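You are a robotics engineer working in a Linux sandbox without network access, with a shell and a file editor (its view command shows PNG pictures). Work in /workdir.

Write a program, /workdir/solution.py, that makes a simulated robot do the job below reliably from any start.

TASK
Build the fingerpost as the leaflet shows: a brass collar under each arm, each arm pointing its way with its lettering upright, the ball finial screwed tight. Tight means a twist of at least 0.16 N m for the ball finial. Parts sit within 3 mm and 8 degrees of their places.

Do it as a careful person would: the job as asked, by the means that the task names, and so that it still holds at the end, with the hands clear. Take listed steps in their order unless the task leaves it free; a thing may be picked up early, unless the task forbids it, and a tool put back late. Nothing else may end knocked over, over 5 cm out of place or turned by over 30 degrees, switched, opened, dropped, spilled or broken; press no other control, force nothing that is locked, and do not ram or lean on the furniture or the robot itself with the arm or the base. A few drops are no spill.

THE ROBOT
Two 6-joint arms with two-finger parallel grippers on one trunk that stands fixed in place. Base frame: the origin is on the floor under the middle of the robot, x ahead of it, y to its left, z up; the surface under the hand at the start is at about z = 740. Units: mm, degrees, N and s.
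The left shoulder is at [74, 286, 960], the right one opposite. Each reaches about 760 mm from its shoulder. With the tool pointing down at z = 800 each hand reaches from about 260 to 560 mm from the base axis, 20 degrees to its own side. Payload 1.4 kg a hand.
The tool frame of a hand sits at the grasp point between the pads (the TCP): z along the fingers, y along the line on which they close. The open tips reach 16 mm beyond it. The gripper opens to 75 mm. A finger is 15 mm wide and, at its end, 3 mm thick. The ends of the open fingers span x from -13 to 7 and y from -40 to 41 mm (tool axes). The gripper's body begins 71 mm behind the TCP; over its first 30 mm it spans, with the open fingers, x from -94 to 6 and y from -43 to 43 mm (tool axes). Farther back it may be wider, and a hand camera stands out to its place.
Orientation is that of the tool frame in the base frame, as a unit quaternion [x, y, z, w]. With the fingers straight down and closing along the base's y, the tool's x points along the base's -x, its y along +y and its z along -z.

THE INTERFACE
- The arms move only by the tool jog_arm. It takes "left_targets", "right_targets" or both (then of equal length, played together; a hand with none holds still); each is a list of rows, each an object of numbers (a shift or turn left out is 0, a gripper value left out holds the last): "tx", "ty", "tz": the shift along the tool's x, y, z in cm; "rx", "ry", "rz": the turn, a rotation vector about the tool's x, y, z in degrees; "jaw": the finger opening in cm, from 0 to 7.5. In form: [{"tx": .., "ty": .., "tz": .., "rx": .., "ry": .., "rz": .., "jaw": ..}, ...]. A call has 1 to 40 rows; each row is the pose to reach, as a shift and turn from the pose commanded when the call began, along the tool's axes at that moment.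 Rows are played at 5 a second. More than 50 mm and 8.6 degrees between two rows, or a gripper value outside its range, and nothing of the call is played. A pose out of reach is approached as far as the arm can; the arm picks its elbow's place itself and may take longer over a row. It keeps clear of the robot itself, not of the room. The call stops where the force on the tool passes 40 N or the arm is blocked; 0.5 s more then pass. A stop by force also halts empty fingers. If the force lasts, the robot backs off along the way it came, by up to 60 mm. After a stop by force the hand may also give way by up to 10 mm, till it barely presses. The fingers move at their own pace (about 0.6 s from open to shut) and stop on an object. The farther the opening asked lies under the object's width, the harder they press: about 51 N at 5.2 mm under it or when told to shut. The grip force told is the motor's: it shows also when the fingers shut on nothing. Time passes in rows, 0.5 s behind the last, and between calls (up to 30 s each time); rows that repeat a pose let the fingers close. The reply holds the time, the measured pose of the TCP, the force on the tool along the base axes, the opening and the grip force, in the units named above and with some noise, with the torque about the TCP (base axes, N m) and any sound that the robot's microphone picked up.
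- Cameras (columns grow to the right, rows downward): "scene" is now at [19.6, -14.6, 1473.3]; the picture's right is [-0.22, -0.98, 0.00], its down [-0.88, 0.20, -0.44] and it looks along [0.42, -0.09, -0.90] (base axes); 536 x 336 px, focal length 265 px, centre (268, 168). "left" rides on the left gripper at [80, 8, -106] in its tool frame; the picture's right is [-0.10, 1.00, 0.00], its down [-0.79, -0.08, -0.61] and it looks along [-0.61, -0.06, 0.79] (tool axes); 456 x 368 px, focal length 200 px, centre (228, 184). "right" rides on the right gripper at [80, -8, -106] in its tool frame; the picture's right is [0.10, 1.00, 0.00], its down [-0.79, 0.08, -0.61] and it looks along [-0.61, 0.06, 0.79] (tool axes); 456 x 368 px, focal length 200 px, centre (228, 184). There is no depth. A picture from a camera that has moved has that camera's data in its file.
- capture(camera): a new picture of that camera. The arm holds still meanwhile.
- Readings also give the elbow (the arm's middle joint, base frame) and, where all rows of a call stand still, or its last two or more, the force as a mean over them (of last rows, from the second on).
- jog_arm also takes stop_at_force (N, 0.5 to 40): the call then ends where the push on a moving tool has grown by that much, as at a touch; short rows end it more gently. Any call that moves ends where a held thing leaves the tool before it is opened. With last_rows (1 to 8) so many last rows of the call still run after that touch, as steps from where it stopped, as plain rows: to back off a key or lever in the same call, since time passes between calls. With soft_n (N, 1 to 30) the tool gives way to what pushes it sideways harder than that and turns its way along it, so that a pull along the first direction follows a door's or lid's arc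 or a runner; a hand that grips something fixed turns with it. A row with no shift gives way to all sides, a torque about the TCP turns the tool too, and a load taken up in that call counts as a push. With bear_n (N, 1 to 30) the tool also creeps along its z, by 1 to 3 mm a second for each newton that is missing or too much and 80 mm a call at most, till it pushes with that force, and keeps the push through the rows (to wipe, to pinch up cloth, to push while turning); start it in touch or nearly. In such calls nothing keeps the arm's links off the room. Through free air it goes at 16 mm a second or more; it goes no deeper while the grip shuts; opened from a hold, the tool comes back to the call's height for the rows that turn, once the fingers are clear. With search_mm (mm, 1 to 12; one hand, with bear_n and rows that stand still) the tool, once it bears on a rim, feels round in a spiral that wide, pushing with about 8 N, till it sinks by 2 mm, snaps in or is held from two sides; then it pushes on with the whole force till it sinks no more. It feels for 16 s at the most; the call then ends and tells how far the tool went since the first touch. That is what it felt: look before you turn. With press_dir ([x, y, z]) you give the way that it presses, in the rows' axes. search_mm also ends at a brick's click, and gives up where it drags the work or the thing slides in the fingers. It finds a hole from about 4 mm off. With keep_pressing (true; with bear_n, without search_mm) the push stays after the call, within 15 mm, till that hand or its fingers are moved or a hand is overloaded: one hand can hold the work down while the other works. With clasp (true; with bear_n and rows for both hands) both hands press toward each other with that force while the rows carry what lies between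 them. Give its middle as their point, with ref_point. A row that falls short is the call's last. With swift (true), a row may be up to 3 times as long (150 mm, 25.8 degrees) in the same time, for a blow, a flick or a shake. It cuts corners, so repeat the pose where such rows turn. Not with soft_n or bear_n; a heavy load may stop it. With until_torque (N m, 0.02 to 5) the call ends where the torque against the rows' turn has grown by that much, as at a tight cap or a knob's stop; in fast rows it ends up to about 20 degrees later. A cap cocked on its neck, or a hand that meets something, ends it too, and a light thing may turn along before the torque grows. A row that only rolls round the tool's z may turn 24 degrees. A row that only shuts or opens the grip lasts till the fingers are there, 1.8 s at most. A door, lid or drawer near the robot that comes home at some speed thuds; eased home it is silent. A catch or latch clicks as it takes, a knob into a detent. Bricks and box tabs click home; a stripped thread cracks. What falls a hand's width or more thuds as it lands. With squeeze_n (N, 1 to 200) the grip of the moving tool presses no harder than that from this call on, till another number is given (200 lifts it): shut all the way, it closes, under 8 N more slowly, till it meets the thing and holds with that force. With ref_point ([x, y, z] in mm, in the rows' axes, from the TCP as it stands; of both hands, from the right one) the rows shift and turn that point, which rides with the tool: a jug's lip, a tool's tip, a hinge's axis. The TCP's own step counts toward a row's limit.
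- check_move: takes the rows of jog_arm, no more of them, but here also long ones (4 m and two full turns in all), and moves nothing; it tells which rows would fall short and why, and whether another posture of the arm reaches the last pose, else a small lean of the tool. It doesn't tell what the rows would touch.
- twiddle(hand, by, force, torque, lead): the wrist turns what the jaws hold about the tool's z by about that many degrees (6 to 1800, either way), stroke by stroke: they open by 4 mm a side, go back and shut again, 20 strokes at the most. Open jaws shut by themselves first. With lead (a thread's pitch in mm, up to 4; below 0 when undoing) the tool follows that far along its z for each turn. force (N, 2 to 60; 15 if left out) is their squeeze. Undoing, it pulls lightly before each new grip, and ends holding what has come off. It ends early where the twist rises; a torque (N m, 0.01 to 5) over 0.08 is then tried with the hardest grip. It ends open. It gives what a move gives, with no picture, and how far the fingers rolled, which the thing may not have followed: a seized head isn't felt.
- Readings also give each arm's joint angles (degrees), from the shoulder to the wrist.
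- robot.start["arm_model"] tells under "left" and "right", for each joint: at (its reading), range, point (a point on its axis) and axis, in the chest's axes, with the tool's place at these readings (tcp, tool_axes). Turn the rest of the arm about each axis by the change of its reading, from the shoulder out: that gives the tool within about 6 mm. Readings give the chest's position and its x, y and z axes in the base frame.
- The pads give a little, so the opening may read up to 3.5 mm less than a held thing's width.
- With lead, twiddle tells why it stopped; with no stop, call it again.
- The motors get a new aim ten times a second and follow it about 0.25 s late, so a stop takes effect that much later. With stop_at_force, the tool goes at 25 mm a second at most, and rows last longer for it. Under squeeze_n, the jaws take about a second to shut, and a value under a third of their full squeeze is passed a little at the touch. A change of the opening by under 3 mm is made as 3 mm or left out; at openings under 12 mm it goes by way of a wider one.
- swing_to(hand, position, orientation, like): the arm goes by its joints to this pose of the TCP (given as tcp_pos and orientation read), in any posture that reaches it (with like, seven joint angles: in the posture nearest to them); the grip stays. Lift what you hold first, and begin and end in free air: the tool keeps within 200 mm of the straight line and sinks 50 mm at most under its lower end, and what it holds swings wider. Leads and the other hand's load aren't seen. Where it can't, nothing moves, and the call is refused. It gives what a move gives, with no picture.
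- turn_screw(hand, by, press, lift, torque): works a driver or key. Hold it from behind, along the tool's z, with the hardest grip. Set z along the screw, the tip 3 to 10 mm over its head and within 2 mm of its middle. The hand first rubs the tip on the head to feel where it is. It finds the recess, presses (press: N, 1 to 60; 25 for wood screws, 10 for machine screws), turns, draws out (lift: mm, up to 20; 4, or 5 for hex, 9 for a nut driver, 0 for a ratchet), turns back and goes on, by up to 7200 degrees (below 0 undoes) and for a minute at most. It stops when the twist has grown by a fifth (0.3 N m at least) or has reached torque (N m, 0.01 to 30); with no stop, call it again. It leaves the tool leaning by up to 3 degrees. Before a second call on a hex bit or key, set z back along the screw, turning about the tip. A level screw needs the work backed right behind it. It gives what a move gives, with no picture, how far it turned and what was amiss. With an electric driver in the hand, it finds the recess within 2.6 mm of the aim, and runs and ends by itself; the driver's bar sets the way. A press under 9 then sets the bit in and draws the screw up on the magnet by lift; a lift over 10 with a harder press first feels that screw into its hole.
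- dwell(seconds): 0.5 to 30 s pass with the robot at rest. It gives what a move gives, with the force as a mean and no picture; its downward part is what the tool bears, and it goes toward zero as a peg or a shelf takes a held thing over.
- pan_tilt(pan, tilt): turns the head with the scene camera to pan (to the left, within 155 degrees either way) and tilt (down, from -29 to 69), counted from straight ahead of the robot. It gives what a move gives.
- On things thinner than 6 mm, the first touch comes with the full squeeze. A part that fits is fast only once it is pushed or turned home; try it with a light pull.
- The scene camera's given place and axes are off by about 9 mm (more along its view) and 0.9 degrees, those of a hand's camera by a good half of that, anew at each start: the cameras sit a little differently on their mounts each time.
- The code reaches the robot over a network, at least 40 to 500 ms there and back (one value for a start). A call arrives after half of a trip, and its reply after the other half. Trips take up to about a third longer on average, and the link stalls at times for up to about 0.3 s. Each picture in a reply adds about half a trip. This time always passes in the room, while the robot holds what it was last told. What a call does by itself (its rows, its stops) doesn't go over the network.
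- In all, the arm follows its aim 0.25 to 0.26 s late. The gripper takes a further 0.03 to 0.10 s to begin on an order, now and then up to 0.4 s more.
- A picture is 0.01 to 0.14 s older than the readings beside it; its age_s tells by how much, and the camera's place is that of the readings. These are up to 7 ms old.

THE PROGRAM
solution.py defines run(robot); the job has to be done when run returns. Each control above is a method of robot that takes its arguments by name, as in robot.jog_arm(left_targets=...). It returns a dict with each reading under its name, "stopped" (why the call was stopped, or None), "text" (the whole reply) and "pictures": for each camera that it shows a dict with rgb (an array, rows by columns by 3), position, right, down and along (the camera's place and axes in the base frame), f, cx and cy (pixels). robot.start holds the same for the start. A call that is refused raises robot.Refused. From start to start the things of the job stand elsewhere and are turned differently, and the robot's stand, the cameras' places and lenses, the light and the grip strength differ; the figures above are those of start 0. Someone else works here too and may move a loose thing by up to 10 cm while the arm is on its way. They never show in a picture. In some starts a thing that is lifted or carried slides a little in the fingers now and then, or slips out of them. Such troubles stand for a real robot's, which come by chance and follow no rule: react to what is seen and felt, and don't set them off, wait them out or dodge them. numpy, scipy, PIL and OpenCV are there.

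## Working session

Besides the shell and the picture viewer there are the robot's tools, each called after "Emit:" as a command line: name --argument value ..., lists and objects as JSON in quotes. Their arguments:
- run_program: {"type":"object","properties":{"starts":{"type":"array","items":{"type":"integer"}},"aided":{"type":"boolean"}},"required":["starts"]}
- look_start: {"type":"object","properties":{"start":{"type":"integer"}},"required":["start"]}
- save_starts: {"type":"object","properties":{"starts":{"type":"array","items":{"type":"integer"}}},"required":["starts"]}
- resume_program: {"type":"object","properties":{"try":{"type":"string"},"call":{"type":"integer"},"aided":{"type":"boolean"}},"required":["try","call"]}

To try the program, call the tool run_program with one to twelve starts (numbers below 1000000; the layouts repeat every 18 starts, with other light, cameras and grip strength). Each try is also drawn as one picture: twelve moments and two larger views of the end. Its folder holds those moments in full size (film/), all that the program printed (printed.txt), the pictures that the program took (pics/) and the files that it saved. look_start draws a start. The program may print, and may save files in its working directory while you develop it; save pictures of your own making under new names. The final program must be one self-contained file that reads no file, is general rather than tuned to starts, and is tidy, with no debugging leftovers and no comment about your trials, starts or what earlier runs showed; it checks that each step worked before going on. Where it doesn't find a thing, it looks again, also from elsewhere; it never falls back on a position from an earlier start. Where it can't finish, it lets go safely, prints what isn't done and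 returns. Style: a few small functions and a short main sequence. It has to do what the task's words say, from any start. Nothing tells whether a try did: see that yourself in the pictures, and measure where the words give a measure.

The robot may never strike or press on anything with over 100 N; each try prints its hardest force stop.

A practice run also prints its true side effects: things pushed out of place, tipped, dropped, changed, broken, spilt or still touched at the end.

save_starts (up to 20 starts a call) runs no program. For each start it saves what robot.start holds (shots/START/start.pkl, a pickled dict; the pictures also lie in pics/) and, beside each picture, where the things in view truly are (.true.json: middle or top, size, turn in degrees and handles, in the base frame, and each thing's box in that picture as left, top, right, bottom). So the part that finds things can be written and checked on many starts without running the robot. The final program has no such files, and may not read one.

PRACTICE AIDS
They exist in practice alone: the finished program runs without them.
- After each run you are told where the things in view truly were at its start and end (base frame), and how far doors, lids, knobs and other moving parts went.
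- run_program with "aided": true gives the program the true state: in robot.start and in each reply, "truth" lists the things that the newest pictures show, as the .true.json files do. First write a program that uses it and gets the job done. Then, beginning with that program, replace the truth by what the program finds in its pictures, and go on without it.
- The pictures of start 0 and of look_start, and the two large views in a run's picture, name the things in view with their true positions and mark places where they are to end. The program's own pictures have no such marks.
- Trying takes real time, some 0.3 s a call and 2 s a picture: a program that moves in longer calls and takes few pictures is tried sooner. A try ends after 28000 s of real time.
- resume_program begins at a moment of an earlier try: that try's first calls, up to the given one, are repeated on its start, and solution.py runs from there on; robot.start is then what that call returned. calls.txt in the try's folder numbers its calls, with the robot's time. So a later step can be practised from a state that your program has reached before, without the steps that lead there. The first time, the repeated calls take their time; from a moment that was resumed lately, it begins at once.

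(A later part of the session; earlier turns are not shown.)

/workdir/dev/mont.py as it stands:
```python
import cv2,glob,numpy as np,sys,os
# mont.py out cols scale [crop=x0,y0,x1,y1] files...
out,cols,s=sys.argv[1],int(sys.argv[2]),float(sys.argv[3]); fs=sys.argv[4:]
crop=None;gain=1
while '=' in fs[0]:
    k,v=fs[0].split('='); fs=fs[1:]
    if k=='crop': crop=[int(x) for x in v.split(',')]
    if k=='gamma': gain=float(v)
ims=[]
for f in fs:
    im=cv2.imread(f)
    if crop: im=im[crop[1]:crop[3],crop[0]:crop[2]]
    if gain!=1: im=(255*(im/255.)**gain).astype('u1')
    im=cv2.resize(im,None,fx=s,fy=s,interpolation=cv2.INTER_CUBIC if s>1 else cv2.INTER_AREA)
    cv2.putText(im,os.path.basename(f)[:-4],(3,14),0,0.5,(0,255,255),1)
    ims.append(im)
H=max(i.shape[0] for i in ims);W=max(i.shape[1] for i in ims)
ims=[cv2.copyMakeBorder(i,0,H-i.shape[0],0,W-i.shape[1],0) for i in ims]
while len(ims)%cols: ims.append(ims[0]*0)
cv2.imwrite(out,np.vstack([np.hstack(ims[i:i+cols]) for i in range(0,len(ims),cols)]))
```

View /tmp/m.png

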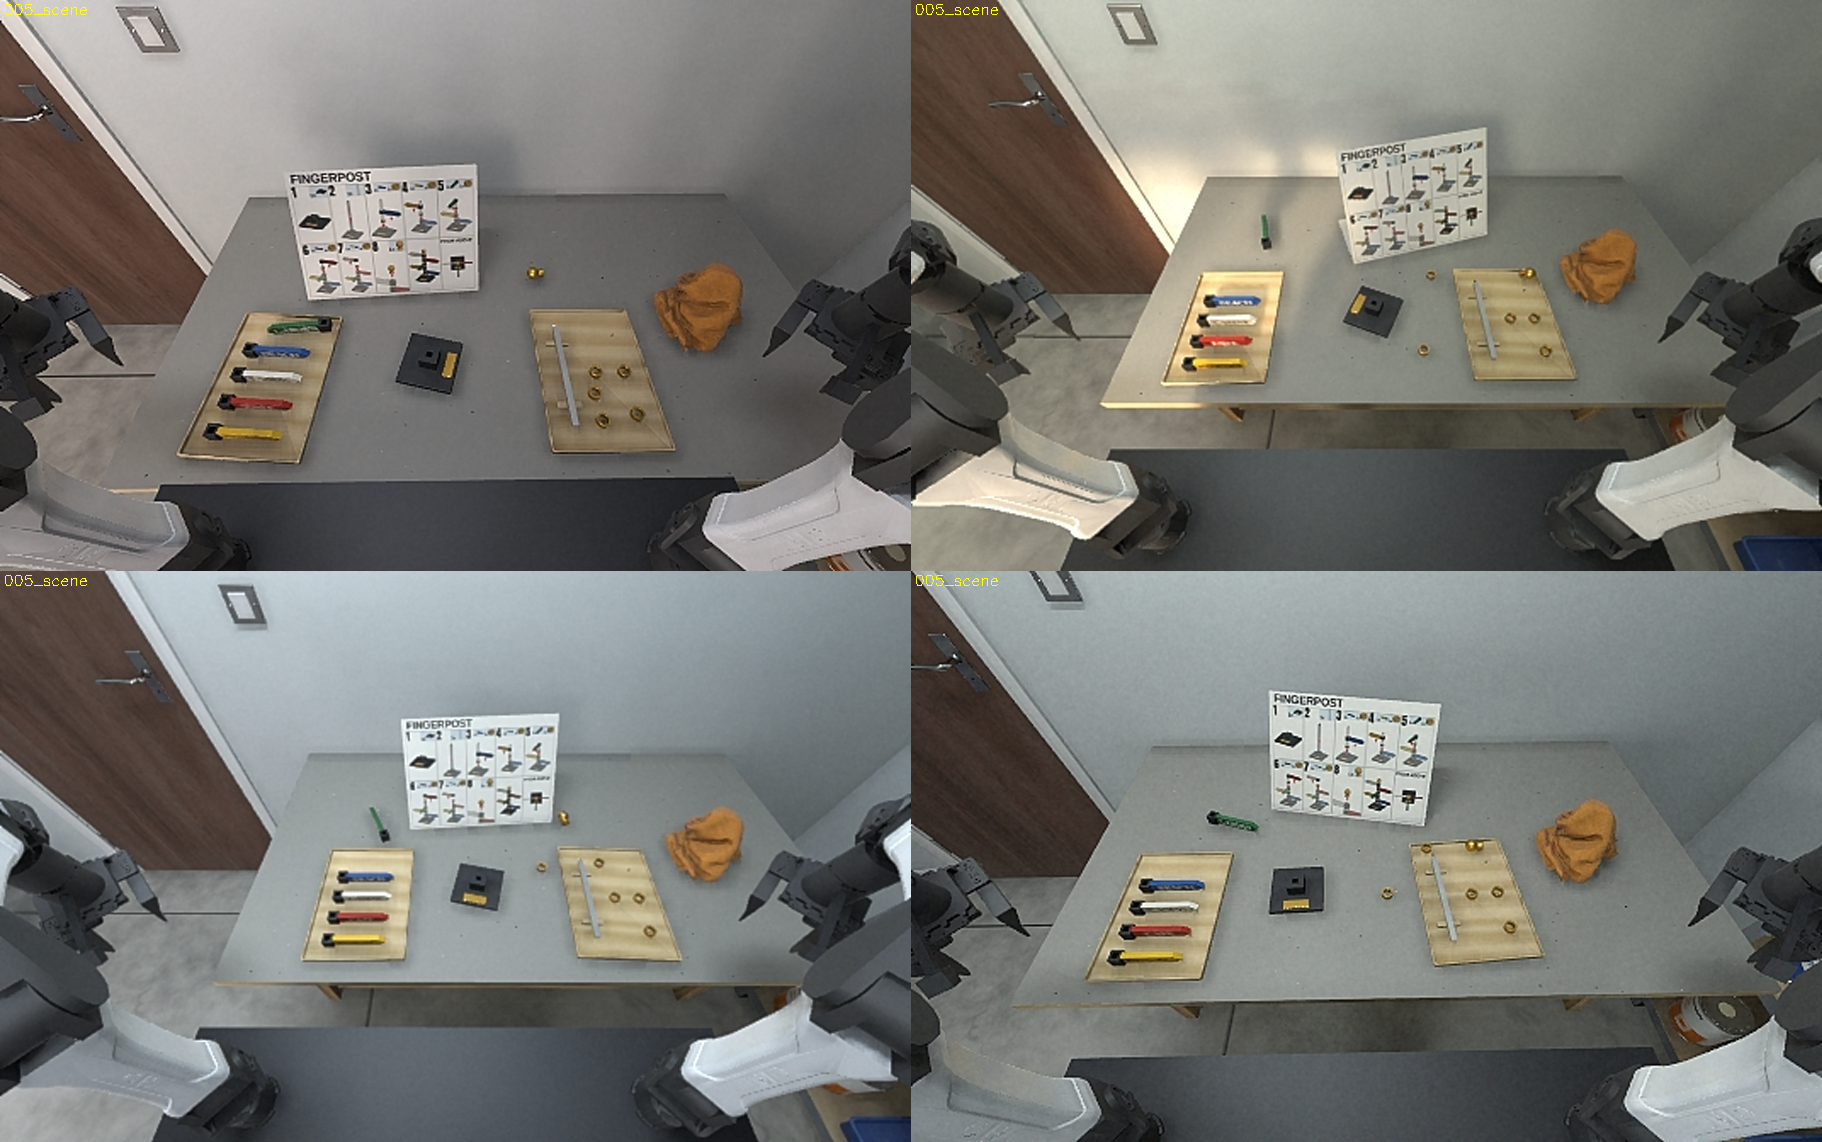

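Emit:
run_program --starts '[0,2,4,5,7,8,9,10,11,12,13,15]' --aided true

```text
start 0: the program ran to its end; ended at 157 s after 134 calls; force stops 0; side effects: none; picture: runs/017_start0/film.png
truly, at the start (base frame, mm): iron signpost foot middle [417.0, -120.0, 762.0], turned 105.0 degrees; square post middle [388.0, -340.0, 758.0], turned 90.0 degrees; brass collar middle [491.0, -276.0, 746.0], turned 131.0 degrees; blue sign arm middle [436.0, 268.0, 757.0], turned -94.0 degrees; brass collar middle [298.0, -470.0, 750.0], turned 90.0 degrees; yellow sign arm middle [263.0, 279.0, 757.0], turned -94.0 degrees; brass collar middle [388.0, -410.0, 750.0], turned 90.0 degrees; green sign arm middle [646.0, 355.0, 753.0], turned 60.0 degrees; brass collar middle [388.0, -470.0, 750.0], turned 90.0 degrees; red sign arm middle [321.0, 275.0, 757.0], turned -94.0 degrees; brass collar middle [495.0, -374.0, 750.0], turned -175.0 degrees; white sign arm middle [379.0, 271.0, 757.0], turned -94.0 degrees; ball finial middle [514.0, -483.0, 759.0], turned 48.0 degrees; collar tray middle [388.0, -405.0, 746.0], turned -90.0 degrees; sign arm tray middle [379.0, 270.0, 746.0], turned -94.0 degrees; fingerpost leaflet middle [701.0, -101.0, 873.0], turned -98.0 degrees
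truly, at the end (base frame, mm): iron signpost foot middle [417.0, -120.0, 762.0], turned 105.0 degrees; square post middle [388.0, -340.0, 758.0], turned 90.0 degrees; brass collar middle [491.0, -276.0, 746.0], turned 131.0 degrees; blue sign arm middle [436.0, 268.0, 757.0], turned -94.0 degrees; brass collar middle [298.0, -470.0, 750.0], turned 90.0 degrees; yellow sign arm middle [263.0, 279.0, 757.0], turned -94.0 degrees; brass collar middle [388.0, -410.0, 750.0], turned 90.0 degrees; green sign arm middle [646.0, 355.0, 753.0], turned 60.0 degrees; brass collar middle [388.0, -470.0, 750.0], turned 90.0 degrees; red sign arm middle [321.0, 275.0, 757.0], turned -94.0 degrees; brass collar middle [495.0, -374.0, 750.0], turned -175.0 degrees; white sign arm middle [379.0, 271.0, 757.0], turned -94.0 degrees; ball finial middle [514.0, -483.0, 759.0], turned 48.0 degrees; collar tray middle [388.0, -405.0, 746.0], turned -90.0 degrees; sign arm tray middle [379.0, 270.0, 746.0], turned -94.0 degrees; orange t-shirt middle [547.0, -690.0, 775.0], its own corners (two of the hem, then the upper outer ends) [[466.0, -685.0, 742.0], [542.0, -667.0, 741.0], [563.0, -788.0, 741.0], [486.0, -617.0, 743.0]], the middle of its top edge [639.0, -743.0, 742.0], 17% lying open

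start 2: the program ran to its end; ended at 176 s after 129 calls; force stops 0; side effects: none; picture: runs/017_start2/film.png
truly, at the start (base frame, mm): iron signpost foot middle [470.0, -65.0, 762.0], turned 48.0 degrees; square post middle [386.0, -338.0, 758.0], turned 90.0 degrees; brass collar middle [402.0, -232.0, 746.0], turned 48.0 degrees; blue sign arm middle [446.0, 266.0, 757.0], turned -90.0 degrees; brass collar middle [297.0, -469.0, 750.0], turned 90.0 degrees; yellow sign arm middle [272.0, 266.0, 757.0], turned -90.0 degrees; brass collar middle [386.0, -408.0, 750.0], turned 90.0 degrees; green sign arm middle [623.0, 299.0, 753.0], turned -64.0 degrees; brass collar middle [387.0, -468.0, 750.0], turned 90.0 degrees; red sign arm middle [330.0, 266.0, 757.0], turned -90.0 degrees; brass collar middle [483.0, -226.0, 746.0], turned 138.0 degrees; white sign arm middle [388.0, 266.0, 757.0], turned -90.0 degrees; ball finial middle [521.0, -472.0, 759.0], turned -109.0 degrees; collar tray middle [386.0, -403.0, 746.0], turned -90.0 degrees; sign arm tray middle [388.0, 265.0, 746.0], turned -90.0 degrees; fingerpost leaflet middle [721.0, -193.0, 873.0], turned -88.0 degrees
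truly, at the end (base frame, mm): iron signpost foot middle [470.0, -65.0, 762.0], turned 48.0 degrees; square post middle [386.0, -338.0, 758.0], turned 90.0 degrees; brass collar middle [402.0, -232.0, 746.0], turned 48.0 degrees; blue sign arm middle [446.0, 266.0, 757.0], turned -90.0 degrees; brass collar middle [297.0, -469.0, 750.0], turned 90.0 degrees; yellow sign arm middle [272.0, 266.0, 757.0], turned -90.0 degrees; brass collar middle [386.0, -408.0, 750.0], turned 90.0 degrees; green sign arm middle [623.0, 299.0, 753.0], turned -64.0 degrees; brass collar middle [387.0, -468.0, 750.0], turned 90.0 degrees; red sign arm middle [330.0, 266.0, 757.0], turned -90.0 degrees; brass collar middle [483.0, -226.0, 746.0], turned 138.0 degrees; white sign arm middle [388.0, 266.0, 757.0], turned -90.0 degrees; ball finial middle [521.0, -472.0, 759.0], turned -109.0 degrees; collar tray middle [386.0, -403.0, 746.0], turned -90.0 degrees; sign arm tray middle [388.0, 265.0, 746.0], turned -90.0 degrees; orange t-shirt middle [547.0, -690.0, 775.0], its own corners (two of the hem, then the upper outer ends) [[466.0, -685.0, 742.0], [542.0, -667.0, 741.0], [563.0, -788.0, 741.0], [486.0, -617.0, 743.0]], the middle of its top edge [639.0, -743.0, 742.0], 17% lying open

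start 4: the program ran to its end; ended at 179 s after 131 calls; force stops 0; side effects: none; picture: runs/017_start4/film.png
truly, at the start (base frame, mm): iron signpost foot middle [441.0, 95.0, 762.0], turned 28.0 degrees; square post middle [438.0, -290.0, 758.0], turned 90.0 degrees; brass collar middle [507.0, -142.0, 746.0], turned -21.0 degrees; blue sign arm middle [500.0, 346.0, 757.0], turned -87.0 degrees; brass collar middle [348.0, -420.0, 750.0], turned 90.0 degrees; yellow sign arm middle [326.0, 338.0, 757.0], turned -87.0 degrees; brass collar middle [438.0, -360.0, 750.0], turned 90.0 degrees; green sign arm middle [625.0, 165.0, 753.0], turned -108.0 degrees; brass collar middle [438.0, -420.0, 750.0], turned 90.0 degrees; red sign arm middle [384.0, 341.0, 757.0], turned -87.0 degrees; brass collar middle [438.0, -193.0, 746.0], turned -146.0 degrees; white sign arm middle [442.0, 343.0, 757.0], turned -87.0 degrees; ball finial middle [571.0, -445.0, 759.0], turned -1.0 degrees; collar tray middle [438.0, -355.0, 746.0], turned -90.0 degrees; sign arm tray middle [442.0, 342.0, 746.0], turned -87.0 degrees; orange t-shirt middle [597.0, -640.0, 775.0], its own corners (two of the hem, then the upper outer ends) [[516.0, -635.0, 742.0], [592.0, -617.0, 741.0], [613.0, -738.0, 741.0], [536.0, -567.0, 743.0]], the middle of its top edge [689.0, -693.0, 742.0], 17% lying open
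truly, at the end (base frame, mm): iron signpost foot middle [441.0, 95.0, 762.0], turned 28.0 degrees; square post middle [438.0, -290.0, 758.0], turned 90.0 degrees; brass collar middle [507.0, -142.0, 746.0], turned -21.0 degrees; blue sign arm middle [500.0, 346.0, 757.0], turned -87.0 degrees; brass collar middle [348.0, -420.0, 750.0], turned 90.0 degrees; yellow sign arm middle [326.0, 338.0, 757.0], turned -87.0 degrees; brass collar middle [438.0, -360.0, 750.0], turned 90.0 degrees; green sign arm middle [625.0, 165.0, 753.0], turned -108.0 degrees; brass collar middle [438.0, -420.0, 750.0], turned 90.0 degrees; red sign arm middle [384.0, 341.0, 757.0], turned -87.0 degrees; brass collar middle [438.0, -193.0, 746.0], turned -146.0 degrees; white sign arm middle [442.0, 343.0, 757.0], turned -87.0 degrees; ball finial middle [571.0, -445.0, 759.0], turned -1.0 degrees; sign arm tray middle [442.0, 342.0, 746.0], turned -87.0 degrees; collar tray middle [438.0, -355.0, 746.0], turned -90.0 degrees; orange t-shirt middle [597.0, -640.0, 775.0], its own corners (two of the hem, then the upper outer ends) [[516.0, -635.0, 742.0], [592.0, -617.0, 741.0], [613.0, -738.0, 741.0], [536.0, -567.0, 743.0]], the middle of its top edge [689.0, -693.0, 742.0], 17% lying open

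start 5: the program ran to its end; ended at 153 s after 136 calls; force stops 0; side effects: none; picture: runs/017_start5/film.png
truly, at the start (base frame, mm): iron signpost foot middle [446.0, 21.0, 762.0], turned 11.0 degrees; square post middle [388.0, -240.0, 758.0], turned 90.0 degrees; brass collar middle [321.0, -320.0, 750.0], turned -163.0 degrees; blue sign arm middle [445.0, 369.0, 757.0], turned -90.0 degrees; brass collar middle [298.0, -370.0, 750.0], turned 90.0 degrees; yellow sign arm middle [271.0, 371.0, 757.0], turned -90.0 degrees; brass collar middle [388.0, -310.0, 750.0], turned 90.0 degrees; green sign arm middle [552.0, 235.0, 753.0], turned -151.0 degrees; brass collar middle [388.0, -370.0, 750.0], turned 90.0 degrees; red sign arm middle [329.0, 370.0, 757.0], turned -90.0 degrees; brass collar middle [543.0, -173.0, 746.0], turned -5.0 degrees; white sign arm middle [387.0, 370.0, 757.0], turned -90.0 degrees; ball finial middle [579.0, -346.0, 755.0], turned -10.0 degrees; collar tray middle [388.0, -305.0, 746.0], turned -90.0 degrees; sign arm tray middle [387.0, 369.0, 746.0], turned -90.0 degrees; orange t-shirt middle [547.0, -590.0, 775.0], its own corners (two of the hem, then the upper outer ends) [[466.0, -585.0, 742.0], [542.0, -567.0, 741.0], [563.0, -688.0, 741.0], [486.0, -517.0, 743.0]], the middle of its top edge [639.0, -643.0, 742.0], 17% lying open
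truly, at the end (base frame, mm): iron signpost foot middle [446.0, 21.0, 762.0], turned 11.0 degrees; square post middle [388.0, -240.0, 758.0], turned 90.0 degrees; brass collar middle [321.0, -320.0, 750.0], turned -163.0 degrees; blue sign arm middle [445.0, 369.0, 757.0], turned -90.0 degrees; brass collar middle [298.0, -370.0, 750.0], turned 90.0 degrees; yellow sign arm middle [271.0, 371.0, 757.0], turned -90.0 degrees; brass collar middle [388.0, -310.0, 750.0], turned 90.0 degrees; green sign arm middle [552.0, 235.0, 753.0], turned -151.0 degrees; brass collar middle [388.0, -370.0, 750.0], turned 90.0 degrees; red sign arm middle [329.0, 370.0, 757.0], turned -90.0 degrees; brass collar middle [543.0, -173.0, 746.0], turned -5.0 degrees; white sign arm middle [387.0, 370.0, 757.0], turned -90.0 degrees; ball finial middle [579.0, -346.0, 755.0], turned -10.0 degrees; sign arm tray middle [387.0, 369.0, 746.0], turned -90.0 degrees; collar tray middle [388.0, -305.0, 746.0], turned -90.0 degrees; orange t-shirt middle [547.0, -590.0, 775.0], its own corners (two of the hem, then the upper outer ends) [[466.0, -585.0, 742.0], [542.0, -567.0, 741.0], [563.0, -688.0, 741.0], [486.0, -517.0, 743.0]], the middle of its top edge [639.0, -643.0, 742.0], 17% lying open

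start 7: the program ran to its end; ended at 160 s after 126 calls; force stops 0; side effects: none; picture: runs/017_start7/film.png
truly, at the start (base frame, mm): iron signpost foot middle [479.0, 17.0, 762.0], turned -26.0 degrees; square post middle [438.0, -240.0, 758.0], turned 90.0 degrees; brass collar middle [450.0, -175.0, 746.0], turned -75.0 degrees; blue sign arm middle [496.0, 366.0, 757.0], turned -90.0 degrees; brass collar middle [348.0, -370.0, 750.0], turned 90.0 degrees; yellow sign arm middle [322.0, 366.0, 757.0], turned -90.0 degrees; brass collar middle [438.0, -310.0, 750.0], turned 90.0 degrees; green sign arm middle [729.0, 277.0, 753.0], turned -18.0 degrees; brass collar middle [438.0, -370.0, 750.0], turned 90.0 degrees; red sign arm middle [380.0, 366.0, 757.0], turned -90.0 degrees; brass collar middle [540.0, -176.0, 746.0], turned -134.0 degrees; white sign arm middle [438.0, 366.0, 757.0], turned -90.0 degrees; ball finial middle [570.0, -392.0, 759.0], turned 131.0 degrees; collar tray middle [438.0, -305.0, 746.0], turned -90.0 degrees; sign arm tray middle [438.0, 365.0, 746.0], turned -90.0 degrees; orange t-shirt middle [597.0, -590.0, 775.0], its own corners (two of the hem, then the upper outer ends) [[516.0, -585.0, 742.0], [592.0, -567.0, 741.0], [613.0, -688.0, 741.0], [536.0, -517.0, 743.0]], the middle of its top edge [689.0, -643.0, 742.0], 17% lying open
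truly, at the end (base frame, mm): iron signpost foot middle [479.0, 17.0, 762.0], turned -26.0 degrees; square post middle [438.0, -240.0, 758.0], turned 90.0 degrees; brass collar middle [450.0, -175.0, 746.0], turned -75.0 degrees; blue sign arm middle [496.0, 366.0, 757.0], turned -90.0 degrees; brass collar middle [348.0, -370.0, 750.0], turned 90.0 degrees; yellow sign arm middle [322.0, 366.0, 757.0], turned -90.0 degrees; brass collar middle [438.0, -310.0, 750.0], turned 90.0 degrees; green sign arm middle [729.0, 277.0, 753.0], turned -18.0 degrees; brass collar middle [438.0, -370.0, 750.0], turned 90.0 degrees; red sign arm middle [380.0, 366.0, 757.0], turned -90.0 degrees; brass collar middle [540.0, -176.0, 746.0], turned -134.0 degrees; white sign arm middle [438.0, 366.0, 757.0], turned -90.0 degrees; ball finial middle [570.0, -392.0, 759.0], turned 131.0 degrees; sign arm tray middle [438.0, 365.0, 746.0], turned -90.0 degrees; collar tray middle [438.0, -305.0, 746.0], turned -90.0 degrees; orange t-shirt middle [597.0, -590.0, 775.0], its own corners (two of the hem, then the upper outer ends) [[516.0, -585.0, 742.0], [592.0, -567.0, 741.0], [613.0, -688.0, 741.0], [536.0, -517.0, 743.0]], the middle of its top edge [689.0, -643.0, 742.0], 17% lying open

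start 8: the program crashed; ended at 167 s after 112 calls; force stops 1, the hardest at 40 N; side effects: none; picture: runs/017_start8/film.png
truly, at the start (base frame, mm): iron signpost foot middle [442.0, -6.0, 762.0], turned 86.0 degrees; square post middle [388.0, -290.0, 758.0], turned 90.0 degrees; brass collar middle [292.0, -325.0, 750.0], turned -99.0 degrees; blue sign arm middle [441.0, 302.0, 757.0], turned -91.0 degrees; brass collar middle [298.0, -420.0, 750.0], turned 90.0 degrees; yellow sign arm middle [267.0, 306.0, 757.0], turned -91.0 degrees; brass collar middle [388.0, -360.0, 750.0], turned 90.0 degrees; green sign arm middle [674.0, 285.0, 753.0], turned 26.0 degrees; brass collar middle [388.0, -420.0, 750.0], turned 90.0 degrees; red sign arm middle [325.0, 305.0, 757.0], turned -91.0 degrees; brass collar middle [461.0, -185.0, 746.0], turned -161.0 degrees; white sign arm middle [383.0, 303.0, 757.0], turned -91.0 degrees; ball finial middle [582.0, -270.0, 755.0], turned -104.0 degrees; sign arm tray middle [383.0, 302.0, 746.0], turned -91.0 degrees; collar tray middle [388.0, -355.0, 746.0], turned -90.0 degrees
truly, at the end (base frame, mm): iron signpost foot middle [442.0, -6.0, 762.0], turned 86.0 degrees; square post middle [388.0, -290.0, 758.0], turned 90.0 degrees; brass collar middle [340.0, -408.0, 750.0], turned -102.0 degrees; blue sign arm middle [441.0, 302.0, 757.0], turned -91.0 degrees; brass collar middle [298.0, -420.0, 750.0], turned 90.0 degrees; yellow sign arm middle [267.0, 306.0, 757.0], turned -91.0 degrees; brass collar middle [388.0, -360.0, 750.0], turned 90.0 degrees; green sign arm middle [674.0, 285.0, 753.0], turned 26.0 degrees; brass collar middle [388.0, -420.0, 750.0], turned 90.0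 degrees; red sign arm middle [325.0, 305.0, 757.0], turned -91.0 degrees; brass collar middle [461.0, -185.0, 746.0], turned -161.0 degrees; white sign arm middle [383.0, 303.0, 757.0], turned -91.0 degrees; ball finial middle [582.0, -270.0, 755.0], turned -104.0 degrees; sign arm tray middle [383.0, 302.0, 746.0], turned -91.0 degrees; collar tray middle [388.0, -355.0, 746.0], turned -90.0 degrees; fingerpost leaflet middle [762.0, -5.0, 873.0], turned -93.0 degrees
Traceback (most recent call last):
  File "solution.py", line 35, in run
    h.settle(T,3); shot(h,('look' if jaw==75 else 'near',t))
    ~~~~~~~~^^^^^
  File "/workdir/src/p2_hand.py", line 98, in settle
    self.move(pose)
    ~~~~~~~~~^^^^^^
  File "/workdir/src/p2_hand.py", line 91, in move
    self.follow(self.path(self.joints_for(nudged(self.pose, np.outer(shares, step)))))
    ~~~~~~~~~~~^^^^^^^^^^^^^^^^^^^^^^^^^^^^^^^^^^^^^^^^^^^^^^^^^^^^^^^^^^^^^^^^^^^^^^^
  File "/workdir/src/p2_hand.py", line 85, in follow
    self.jog([dict(zip(('tx', 'ty', 'tz', 'rx', 'ry', 'rz'), row)) for row in rows])
    ~~~~~~~~^^^^^^^^^^^^^^^^^^^^^^^^^^^^^^^^^^^^^^^^^^^^^^^^^^^^^^^^^^^^^^^^^^^^^^^^
  File "/workdir/src/p2_hand.py", line 65, in jog
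    raise Trouble(self.reading['stopped'])
p0_geometry.Trouble: stopped in row 2 (left hand): the force on the tool passed its limit at 40 N (the readings are from after the stop); the commanded pose is now the measured one

start 9: the program ran to its end; ended at 163 s after 133 calls; force stops 0; side effects: none; picture: runs/017_start9/film.png
truly, at the start (base frame, mm): iron signpost foot middle [512.0, -38.0, 762.0], turned -53.0 degrees; square post middle [488.0, -290.0, 758.0], turned 90.0 degrees; brass collar middle [551.0, -167.0, 746.0], turned 91.0 degrees; blue sign arm middle [546.0, 316.0, 757.0], turned -90.0 degrees; brass collar middle [398.0, -420.0, 750.0], turned 90.0 degrees; yellow sign arm middle [372.0, 316.0, 757.0], turned -90.0 degrees; brass collar middle [488.0, -360.0, 750.0], turned 90.0 degrees; green sign arm middle [748.0, 354.0, 753.0], turned 26.0 degrees; brass collar middle [488.0, -420.0, 750.0], turned 90.0 degrees; red sign arm middle [430.0, 316.0, 757.0], turned -90.0 degrees; brass collar middle [632.0, -220.0, 746.0], turned 49.0 degrees; white sign arm middle [488.0, 316.0, 757.0], turned -90.0 degrees; sign arm tray middle [488.0, 315.0, 746.0], turned -90.0 degrees; collar tray middle [488.0, -355.0, 746.0], turned -90.0 degrees
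truly, at the end (base frame, mm): iron signpost foot middle [512.0, -38.0, 762.0], turned -53.0 degrees; square post middle [488.0, -290.0, 758.0], turned 90.0 degrees; brass collar middle [551.0, -167.0, 746.0], turned 91.0 degrees; blue sign arm middle [546.0, 316.0, 757.0], turned -90.0 degrees; brass collar middle [398.0, -420.0, 750.0], turned 90.0 degrees; yellow sign arm middle [372.0, 316.0, 757.0], turned -90.0 degrees; brass collar middle [488.0, -360.0, 750.0], turned 90.0 degrees; green sign arm middle [748.0, 354.0, 753.0], turned 26.0 degrees; brass collar middle [488.0, -420.0, 750.0], turned 90.0 degrees; red sign arm middle [430.0, 316.0, 757.0], turned -90.0 degrees; brass collar middle [632.0, -220.0, 746.0], turned 49.0 degrees; white sign arm middle [488.0, 316.0, 757.0], turned -90.0 degrees; ball finial middle [776.0, -313.0, 755.0], turned 57.0 degrees; collar tray middle [488.0, -355.0, 746.0], turned -90.0 degrees; sign arm tray middle [488.0, 315.0, 746.0], turned -90.0 degrees; orange t-shirt middle [647.0, -640.0, 775.0], its own corners (two of the hem, then the upper outer ends) [[567.0, -635.0, 742.0], [642.0, -617.0, 741.0], [664.0, -738.0, 741.0], [587.0, -567.0, 743.0]], the middle of its top edge [739.0, -692.0, 742.0], 17% lying open

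start 10: the program ran to its end; ended at 160 s after 130 calls; force stops 0; side effects: none; picture: runs/017_start10/film.png
truly, at the start (base frame, mm): iron signpost foot middle [374.0, 92.0, 762.0], turned -58.0 degrees; square post middle [438.0, -290.0, 758.0], turned 90.0 degrees; brass collar middle [334.0, -258.0, 750.0], turned -92.0 degrees; blue sign arm middle [496.0, 316.0, 757.0], turned -90.0 degrees; brass collar middle [348.0, -420.0, 750.0], turned 90.0 degrees; yellow sign arm middle [322.0, 316.0, 757.0], turned -90.0 degrees; brass collar middle [438.0, -360.0, 750.0], turned 90.0 degrees; green sign arm middle [744.0, 393.0, 753.0], turned 9.0 degrees; brass collar middle [438.0, -420.0, 750.0], turned 90.0 degrees; red sign arm middle [380.0, 316.0, 757.0], turned -90.0 degrees; brass collar middle [457.0, -183.0, 746.0], turned -90.0 degrees; white sign arm middle [438.0, 316.0, 757.0], turned -90.0 degrees; ball finial middle [752.0, -253.0, 755.0], turned 130.0 degrees; collar tray middle [438.0, -355.0, 746.0], turned -90.0 degrees; sign arm tray middle [438.0, 315.0, 746.0], turned -90.0 degrees; orange t-shirt middle [597.0, -640.0, 775.0], its own corners (two of the hem, then the upper outer ends) [[517.0, -635.0, 742.0], [592.0, -617.0, 741.0], [614.0, -738.0, 741.0], [537.0, -567.0, 743.0]], the middle of its top edge [689.0, -692.0, 742.0], 17% lying open
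truly, at the end (base frame, mm): iron signpost foot middle [374.0, 92.0, 762.0], turned -58.0 degrees; square post middle [438.0, -290.0, 758.0], turned 90.0 degrees; brass collar middle [334.0, -258.0, 750.0], turned -92.0 degrees; blue sign arm middle [496.0, 316.0, 757.0], turned -90.0 degrees; brass collar middle [348.0, -420.0, 750.0], turned 90.0 degrees; yellow sign arm middle [322.0, 316.0, 757.0], turned -90.0 degrees; brass collar middle [438.0, -360.0, 750.0], turned 90.0 degrees; green sign arm middle [744.0, 393.0, 753.0], turned 9.0 degrees; brass collar middle [438.0, -420.0, 750.0], turned 90.0 degrees; red sign arm middle [380.0, 316.0, 757.0], turned -90.0 degrees; brass collar middle [457.0, -183.0, 746.0], turned -90.0 degrees; white sign arm middle [438.0, 316.0, 757.0], turned -90.0 degrees; ball finial middle [752.0, -253.0, 755.0], turned 130.0 degrees; collar tray middle [438.0, -355.0, 746.0], turned -90.0 degrees; sign arm tray middle [438.0, 315.0, 746.0], turned -90.0 degrees; orange t-shirt middle [597.0, -640.0, 775.0], its own corners (two of the hem, then the upper outer ends) [[517.0, -635.0, 742.0], [592.0, -617.0, 741.0], [614.0, -738.0, 741.0], [537.0, -567.0, 743.0]], the middle of its top edge [689.0, -692.0, 742.0], 17% lying open

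start 11: the program ran to its end; ended at 169 s after 136 calls; force stops 0; side effects: none; picture: runs/017_start11/film.png
truly, at the start (base frame, mm): iron signpost foot middle [523.0, -6.0, 762.0], turned 142.0 degrees; square post middle [488.0, -240.0, 758.0], turned 90.0 degrees; brass collar middle [452.0, -123.0, 746.0], turned -76.0 degrees; blue sign arm middle [539.0, 354.0, 757.0], turned -90.0 degrees; brass collar middle [398.0, -370.0, 750.0], turned 90.0 degrees; yellow sign arm middle [365.0, 355.0, 757.0], turned -90.0 degrees; brass collar middle [488.0, -310.0, 750.0], turned 90.0 degrees; green sign arm middle [638.0, 213.0, 753.0], turned -136.0 degrees; brass collar middle [488.0, -370.0, 750.0], turned 90.0 degrees; red sign arm middle [423.0, 355.0, 757.0], turned -90.0 degrees; brass collar middle [636.0, -172.0, 746.0], turned -22.0 degrees; white sign arm middle [481.0, 355.0, 757.0], turned -90.0 degrees; collar tray middle [488.0, -305.0, 746.0], turned -90.0 degrees; sign arm tray middle [481.0, 354.0, 746.0], turned -90.0 degrees
truly, at the end (base frame, mm): iron signpost foot middle [523.0, -6.0, 762.0], turned 142.0 degrees; square post middle [488.0, -240.0, 758.0], turned 90.0 degrees; brass collar middle [452.0, -123.0, 746.0], turned -76.0 degrees; blue sign arm middle [539.0, 354.0, 757.0], turned -90.0 degrees; brass collar middle [398.0, -370.0, 750.0], turned 90.0 degrees; yellow sign arm middle [365.0, 355.0, 757.0], turned -90.0 degrees; brass collar middle [488.0, -310.0, 750.0], turned 90.0 degrees; green sign arm middle [638.0, 213.0, 753.0], turned -136.0 degrees; brass collar middle [488.0, -370.0, 750.0], turned 90.0 degrees; red sign arm middle [423.0, 355.0, 757.0], turned -90.0 degrees;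 brass collar middle [636.0, -172.0, 746.0], turned -22.0 degrees; white sign arm middle [481.0, 355.0, 757.0], turned -90.0 degrees; ball finial middle [718.0, -263.0, 755.0], turned -86.0 degrees; sign arm tray middle [481.0, 354.0, 746.0], turned -90.0 degrees; collar tray middle [488.0, -305.0, 746.0], turned -90.0 degrees; orange t-shirt middle [647.0, -590.0, 775.0], its own corners (two of the hem, then the upper outer ends) [[566.0, -585.0, 742.0], [642.0, -567.0, 741.0], [663.0, -688.0, 741.0], [586.0, -517.0, 743.0]], the middle of its top edge [739.0, -643.0, 742.0], 17% lying open

start 12: the program ran to its end; ended at 175 s after 131 calls; force stops 0; side effects: none; picture: runs/017_start12/film.png
truly, at the start (base frame, mm): iron signpost foot middle [586.0, 40.0, 762.0], turned 62.0 degrees; square post middle [488.0, -190.0, 758.0], turned 90.0 degrees; brass collar middle [402.0, -52.0, 746.0], turned 146.0 degrees; blue sign arm middle [550.0, 430.0, 757.0], turned -85.0 degrees; brass collar middle [398.0, -320.0, 750.0], turned 90.0 degrees; yellow sign arm middle [377.0, 414.0, 757.0], turned -85.0 degrees; brass collar middle [488.0, -260.0, 750.0], turned 90.0 degrees; green sign arm middle [608.0, 436.0, 757.0], turned -85.0 degrees; brass collar middle [488.0, -320.0, 750.0], turned 90.0 degrees; red sign arm middle [435.0, 419.0, 757.0], turned -85.0 degrees; brass collar middle [485.0, -95.0, 746.0], turned -48.0 degrees; white sign arm middle [492.0, 425.0, 757.0], turned -85.0 degrees; ball finial middle [690.0, -183.0, 755.0], turned 97.0 degrees; sign arm tray middle [492.0, 424.0, 746.0], turned -85.0 degrees; collar tray middle [488.0, -255.0, 746.0], turned -90.0 degrees; orange t-shirt middle [647.0, -540.0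, 775.0], its own corners (two of the hem, then the upper outer ends) [[567.0, -535.0, 742.0], [642.0, -517.0, 741.0], [664.0, -638.0, 741.0], [586.0, -467.0, 743.0]], the middle of its top edge [739.0, -592.0, 742.0], 17% lying open
truly, at the end (base frame, mm): iron signpost foot middle [586.0, 40.0, 762.0], turned 62.0 degrees; square post middle [488.0, -190.0, 758.0], turned 90.0 degrees; brass collar middle [402.0, -52.0, 746.0], turned 146.0 degrees; blue sign arm middle [550.0, 430.0, 757.0], turned -85.0 degrees; brass collar middle [398.0, -320.0, 750.0], turned 90.0 degrees; yellow sign arm middle [377.0, 414.0, 757.0], turned -85.0 degrees; brass collar middle [488.0, -260.0, 750.0], turned 90.0 degrees; green sign arm middle [608.0, 436.0, 757.0], turned -85.0 degrees; brass collar middle [488.0, -320.0, 750.0], turned 90.0 degrees; red sign arm middle [435.0, 419.0, 757.0], turned -85.0 degrees; brass collar middle [485.0, -95.0, 746.0], turned -48.0 degrees; white sign arm middle [492.0, 425.0, 757.0], turned -85.0 degrees; ball finial middle [690.0, -183.0, 755.0], turned 97.0 degrees; sign arm tray middle [492.0, 424.0, 746.0], turned -85.0 degrees; collar tray middle [488.0, -255.0, 746.0], turned -90.0 degrees; orange t-shirt middle [647.0, -540.0, 775.0], its own corners (two of the hem, then the upper outer ends) [[567.0, -535.0, 742.0], [642.0, -517.0, 741.0], [664.0, -638.0, 741.0], [586.0, -467.0, 743.0]], the middle of its top edge [739.0, -592.0, 742.0], 17% lying open

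start 13: the program ran to its end; ended at 172 s after 139 calls; force stops 0; side effects: none; picture: runs/017_start13/film.png
truly, at the start (base frame, mm): iron signpost foot middle [533.0, 153.0, 762.0], turned 133.0 degrees; square post middle [488.0, -190.0, 758.0], turned 90.0 degrees; brass collar middle [560.0, -229.0, 750.0], turned -68.0 degrees; blue sign arm middle [541.0, 387.0, 757.0], turned -86.0 degrees; brass collar middle [398.0, -320.0, 750.0], turned 90.0 degrees; yellow sign arm middle [368.0, 374.0, 757.0], turned -86.0 degrees; brass collar middle [488.0, -260.0, 750.0], turned 90.0 degrees; green sign arm middle [643.0, 510.0, 753.0], turned 136.0 degrees; brass collar middle [488.0, -320.0, 750.0], turned 90.0 degrees; red sign arm middle [426.0, 378.0, 757.0], turned -86.0 degrees; brass collar middle [464.0, -85.0, 746.0], turned 17.0 degrees; white sign arm middle [484.0, 383.0, 757.0], turned -86.0 degrees; ball finial middle [627.0, -343.0, 759.0], turned 177.0 degrees; collar tray middle [488.0, -255.0, 746.0], turned -90.0 degrees; sign arm tray middle [484.0, 382.0, 746.0], turned -86.0 degrees; orange t-shirt middle [647.0, -540.0, 775.0], its own corners (two of the hem, then the upper outer ends) [[567.0, -535.0, 742.0], [642.0, -517.0, 741.0], [664.0, -638.0, 741.0], [586.0, -467.0, 743.0]], the middle of its top edge [739.0, -592.0, 742.0], 17% lying open
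truly, at the end (base frame, mm): iron signpost foot middle [533.0, 153.0, 762.0], turned 133.0 degrees; square post middle [488.0, -190.0, 758.0], turned 90.0 degrees; brass collar middle [560.0, -229.0, 750.0], turned -68.0 degrees; blue sign arm middle [541.0, 387.0, 757.0], turned -86.0 degrees; brass collar middle [398.0, -320.0, 750.0], turned 90.0 degrees; yellow sign arm middle [368.0, 374.0, 757.0], turned -86.0 degrees; brass collar middle [488.0, -260.0, 750.0], turned 90.0 degrees; green sign arm middle [643.0, 510.0, 753.0], turned 136.0 degrees; brass collar middle [488.0, -320.0, 750.0], turned 90.0 degrees; red sign arm middle [426.0, 378.0, 757.0], turned -86.0 degrees; brass collar middle [464.0, -85.0, 746.0], turned 17.0 degrees; white sign arm middle [484.0, 383.0, 757.0], turned -86.0 degrees; ball finial middle [627.0, -343.0, 759.0], turned 177.0 degrees; sign arm tray middle [484.0, 382.0, 746.0], turned -86.0 degrees; collar tray middle [488.0, -255.0, 746.0], turned -90.0 degrees; orange t-shirt middle [647.0, -540.0, 775.0], its own corners (two of the hem, then the upper outer ends) [[567.0, -535.0, 742.0], [642.0, -517.0, 741.0], [664.0, -638.0, 741.0], [586.0, -467.0, 743.0]], the middle of its top edge [739.0, -592.0, 742.0], 17% lying open

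start 15: the program ran to its end; ended at 165 s after 136 calls; force stops 0; side effects: none; picture: runs/017_start15/film.png
truly, at the start (base frame, mm): iron signpost foot middle [515.0, 24.0, 762.0], turned 177.0 degrees; square post middle [435.0, -200.0, 758.0], turned 91.0 degrees; brass collar middle [373.0, -269.0, 750.0], turned -99.0 degrees; blue sign arm middle [497.0, 422.0, 757.0], turned -94.0 degrees; brass collar middle [346.0, -331.0, 750.0], turned 91.0 degrees; yellow sign arm middle [324.0, 434.0, 757.0], turned -94.0 degrees; brass collar middle [435.0, -270.0, 750.0], turned 91.0 degrees; green sign arm middle [696.0, 544.0, 753.0], turned 102.0 degrees; brass collar middle [436.0, -330.0, 750.0], turned 91.0 degrees; red sign arm middle [382.0, 430.0, 757.0], turned -94.0 degrees; brass collar middle [374.0, -80.0, 746.0], turned -28.0 degrees; white sign arm middle [440.0, 426.0, 757.0], turned -94.0 degrees; ball finial middle [672.0, -166.0, 755.0], turned 60.0 degrees; collar tray middle [435.0, -265.0, 746.0], turned -89.0 degrees; sign arm tray middle [440.0, 425.0, 746.0], turned -94.0 degrees
truly, at the end (base frame, mm): iron signpost foot middle [515.0, 24.0, 762.0], turned 177.0 degrees; square post middle [435.0, -200.0, 758.0], turned 91.0 degrees; brass collar middle [373.0, -269.0, 750.0], turned -99.0 degrees; blue sign arm middle [497.0, 422.0, 757.0], turned -94.0 degrees; brass collar middle [346.0, -331.0, 750.0], turned 91.0 degrees; yellow sign arm middle [324.0, 434.0, 757.0], turned -94.0 degrees; brass collar middle [435.0, -270.0, 750.0], turned 91.0 degrees; green sign arm middle [696.0, 544.0, 753.0], turned 102.0 degrees; brass collar middle [436.0, -330.0, 750.0], turned 91.0 degrees; red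 sign arm middle [382.0, 430.0, 757.0], turned -94.0 degrees; brass collar middle [374.0, -80.0, 746.0], turned -28.0 degrees; white sign arm middle [440.0, 426.0, 757.0], turned -94.0 degrees; ball finial middle [672.0, -166.0, 755.0], turned 60.0 degrees; sign arm tray middle [440.0, 425.0, 746.0], turned -94.0 degrees; orange t-shirt middle [597.0, -540.0, 775.0], its own corners (two of the hem, then the upper outer ends) [[516.0, -535.0, 742.0], [592.0, -517.0, 741.0], [613.0, -638.0, 741.0], [536.0, -467.0, 743.0]], the middle of its top edge [689.0, -593.0, 742.0], 17% lying open; collar tray middle [435.0, -265.0, 746.0], turned -89.0 degrees
```

Emit:
run_program --starts '[16,17]' --aided true

```text
start 16: the program ran to its end; ended at 156 s after 129 calls; force stops 0; side effects: none; picture: runs/018_start16/film.png
truly, at the start (base frame, mm): iron signpost foot middle [462.0, -4.0, 762.0], turned -12.0 degrees; square post middle [452.0, -193.0, 758.0], turned 93.0 degrees; brass collar middle [334.0, -37.0, 746.0], turned 78.0 degrees; blue sign arm middle [490.0, 409.0, 757.0], turned -101.0 degrees; brass collar middle [369.0, -328.0, 750.0], turned 93.0 degrees; yellow sign arm middle [319.0, 443.0, 757.0], turned -101.0 degrees; brass collar middle [456.0, -263.0, 750.0], turned 93.0 degrees; green sign arm middle [562.0, 380.0, 757.0], turned 75.0 degrees; brass collar middle [459.0, -323.0, 750.0], turned 93.0 degrees; red sign arm middle [376.0, 432.0, 757.0], turned -101.0 degrees; brass collar middle [537.0, -105.0, 746.0], turned 95.0 degrees; white sign arm middle [433.0, 420.0, 757.0], turned -101.0 degrees; ball finial middle [594.0, -341.0, 759.0], turned 44.0 degrees; collar tray middle [456.0, -258.0, 746.0],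 turned -87.0 degrees; sign arm tray middle [433.0, 419.0, 746.0], turned -101.0 degrees
truly, at the end (base frame, mm): iron signpost foot middle [462.0, -4.0, 762.0], turned -12.0 degrees; square post middle [452.0, -193.0, 758.0], turned 93.0 degrees; brass collar middle [334.0, -37.0, 746.0], turned 78.0 degrees; blue sign arm middle [490.0, 409.0, 757.0], turned -101.0 degrees; brass collar middle [369.0, -328.0, 750.0], turned 93.0 degrees; yellow sign arm middle [319.0, 443.0, 757.0], turned -101.0 degrees; brass collar middle [456.0, -263.0, 750.0], turned 93.0 degrees; green sign arm middle [562.0, 380.0, 757.0], turned 75.0 degrees; brass collar middle [459.0, -323.0, 750.0], turned 93.0 degrees; red sign arm middle [376.0, 432.0, 757.0], turned -101.0 degrees; brass collar middle [537.0, -105.0, 746.0], turned 95.0 degrees; white sign arm middle [433.0, 420.0, 757.0], turned -101.0 degrees; ball finial middle [594.0, -341.0, 759.0], turned 44.0 degrees; sign arm tray middle [433.0, 419.0, 746.0], turned -101.0 degrees; orange t-shirt middle [597.0, -540.0, 775.0], its own corners (two of the hem, then the upper outer ends) [[516.0, -535.0, 742.0], [592.0, -517.0, 741.0], [613.0, -638.0, 741.0], [536.0, -467.0, 743.0]], the middle of its top edge [689.0, -593.0, 742.0], 17% lying open; collar tray middle [456.0, -258.0, 746.0], turned -87.0 degrees

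start 17: the program ran to its end; ended at 196 s after 132 calls; force stops 0; side effects: none; picture: runs/018_start17/film.png
truly, at the start (base frame, mm): iron signpost foot middle [529.0, -65.0, 762.0], turned 49.0 degrees; square post middle [438.0, -340.0, 758.0], turned 90.0 degrees; brass collar middle [511.0, -184.0, 746.0], turned -153.0 degrees; blue sign arm middle [494.0, 268.0, 757.0], turned -89.0 degrees; brass collar middle [348.0, -470.0, 750.0], turned 90.0 degrees; yellow sign arm middle [320.0, 265.0, 757.0], turned -89.0 degrees; brass collar middle [438.0, -410.0, 750.0], turned 90.0 degrees; green sign arm middle [632.0, 131.0, 753.0], turned -95.0 degrees; brass collar middle [438.0, -470.0, 750.0], turned 90.0 degrees; red sign arm middle [378.0, 266.0, 757.0], turned -89.0 degrees; brass collar middle [430.0, -193.0, 746.0], turned 77.0 degrees; white sign arm middle [436.0, 267.0, 757.0], turned -89.0 degrees; ball finial middle [635.0, -312.0, 755.0], turned -44.0 degrees; sign arm tray middle [436.0, 266.0, 746.0], turned -89.0 degrees; collar tray middle [438.0, -405.0, 746.0], turned -90.0 degrees
truly, at the end (base frame, mm): iron signpost foot middle [529.0, -65.0, 762.0], turned 49.0 degrees; square post middle [438.0, -340.0, 758.0], turned 90.0 degrees; brass collar middle [511.0, -184.0, 746.0], turned -153.0 degrees; blue sign arm middle [494.0, 268.0, 757.0], turned -89.0 degrees; brass collar middle [348.0, -470.0, 750.0], turned 90.0 degrees; yellow sign arm middle [320.0, 265.0, 757.0], turned -89.0 degrees; brass collar middle [438.0, -410.0, 750.0], turned 90.0 degrees; green sign arm middle [632.0, 131.0, 753.0], turned -95.0 degrees; brass collar middle [438.0, -470.0, 750.0], turned 90.0 degrees; red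 sign arm middle [378.0, 266.0, 757.0], turned -89.0 degrees; brass collar middle [430.0, -193.0, 746.0], turned 77.0 degrees; white sign arm middle [436.0, 267.0, 757.0], turned -89.0 degrees; ball finial middle [635.0, -312.0, 755.0], turned -44.0 degrees; collar tray middle [438.0, -405.0, 746.0], turned -90.0 degrees; sign arm tray middle [436.0, 266.0, 746.0], turned -89.0 degrees; orange t-shirt middle [597.0, -690.0, 775.0], its own corners (two of the hem, then the upper outer ends) [[517.0, -685.0, 742.0], [592.0, -667.0, 741.0], [614.0, -788.0, 741.0], [537.0, -617.0, 743.0]], the middle of its top edge [689.0, -742.0, 742.0], 17% lying open
```

```bash
cd /workdir; tail -6 runs/017_start8/calls.txt; ls runs/017_start8/film runs/017_start8/pics | tail -22 | tr '\n' ' '; python dev/mont.py /tmp/m.png 2 1 $(ls runs/017_start8/film/* | tail -2) $(ls runs/017_start8/pics/*left.png | tail -2)
```

```text
107 157.3 s capture
108 158.7 s jog_arm
109 163.2 s jog_arm
110 164.3 s jog_arm
111 165.4 s jog_arm
112 166.5 s jog_arm
102_left.json 102_left.png 104_left.json 104_left.png 107_left.json 107_left.png 109_left.json 109_left.png 111_left.json 111_left.png 114_left.json 114_left.png 116_left.json 116_left.png 119_left.json 119_left.png 123_left.json 123_left.png 127_left.json 127_left.png 130_left.json 130_left.png 
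```

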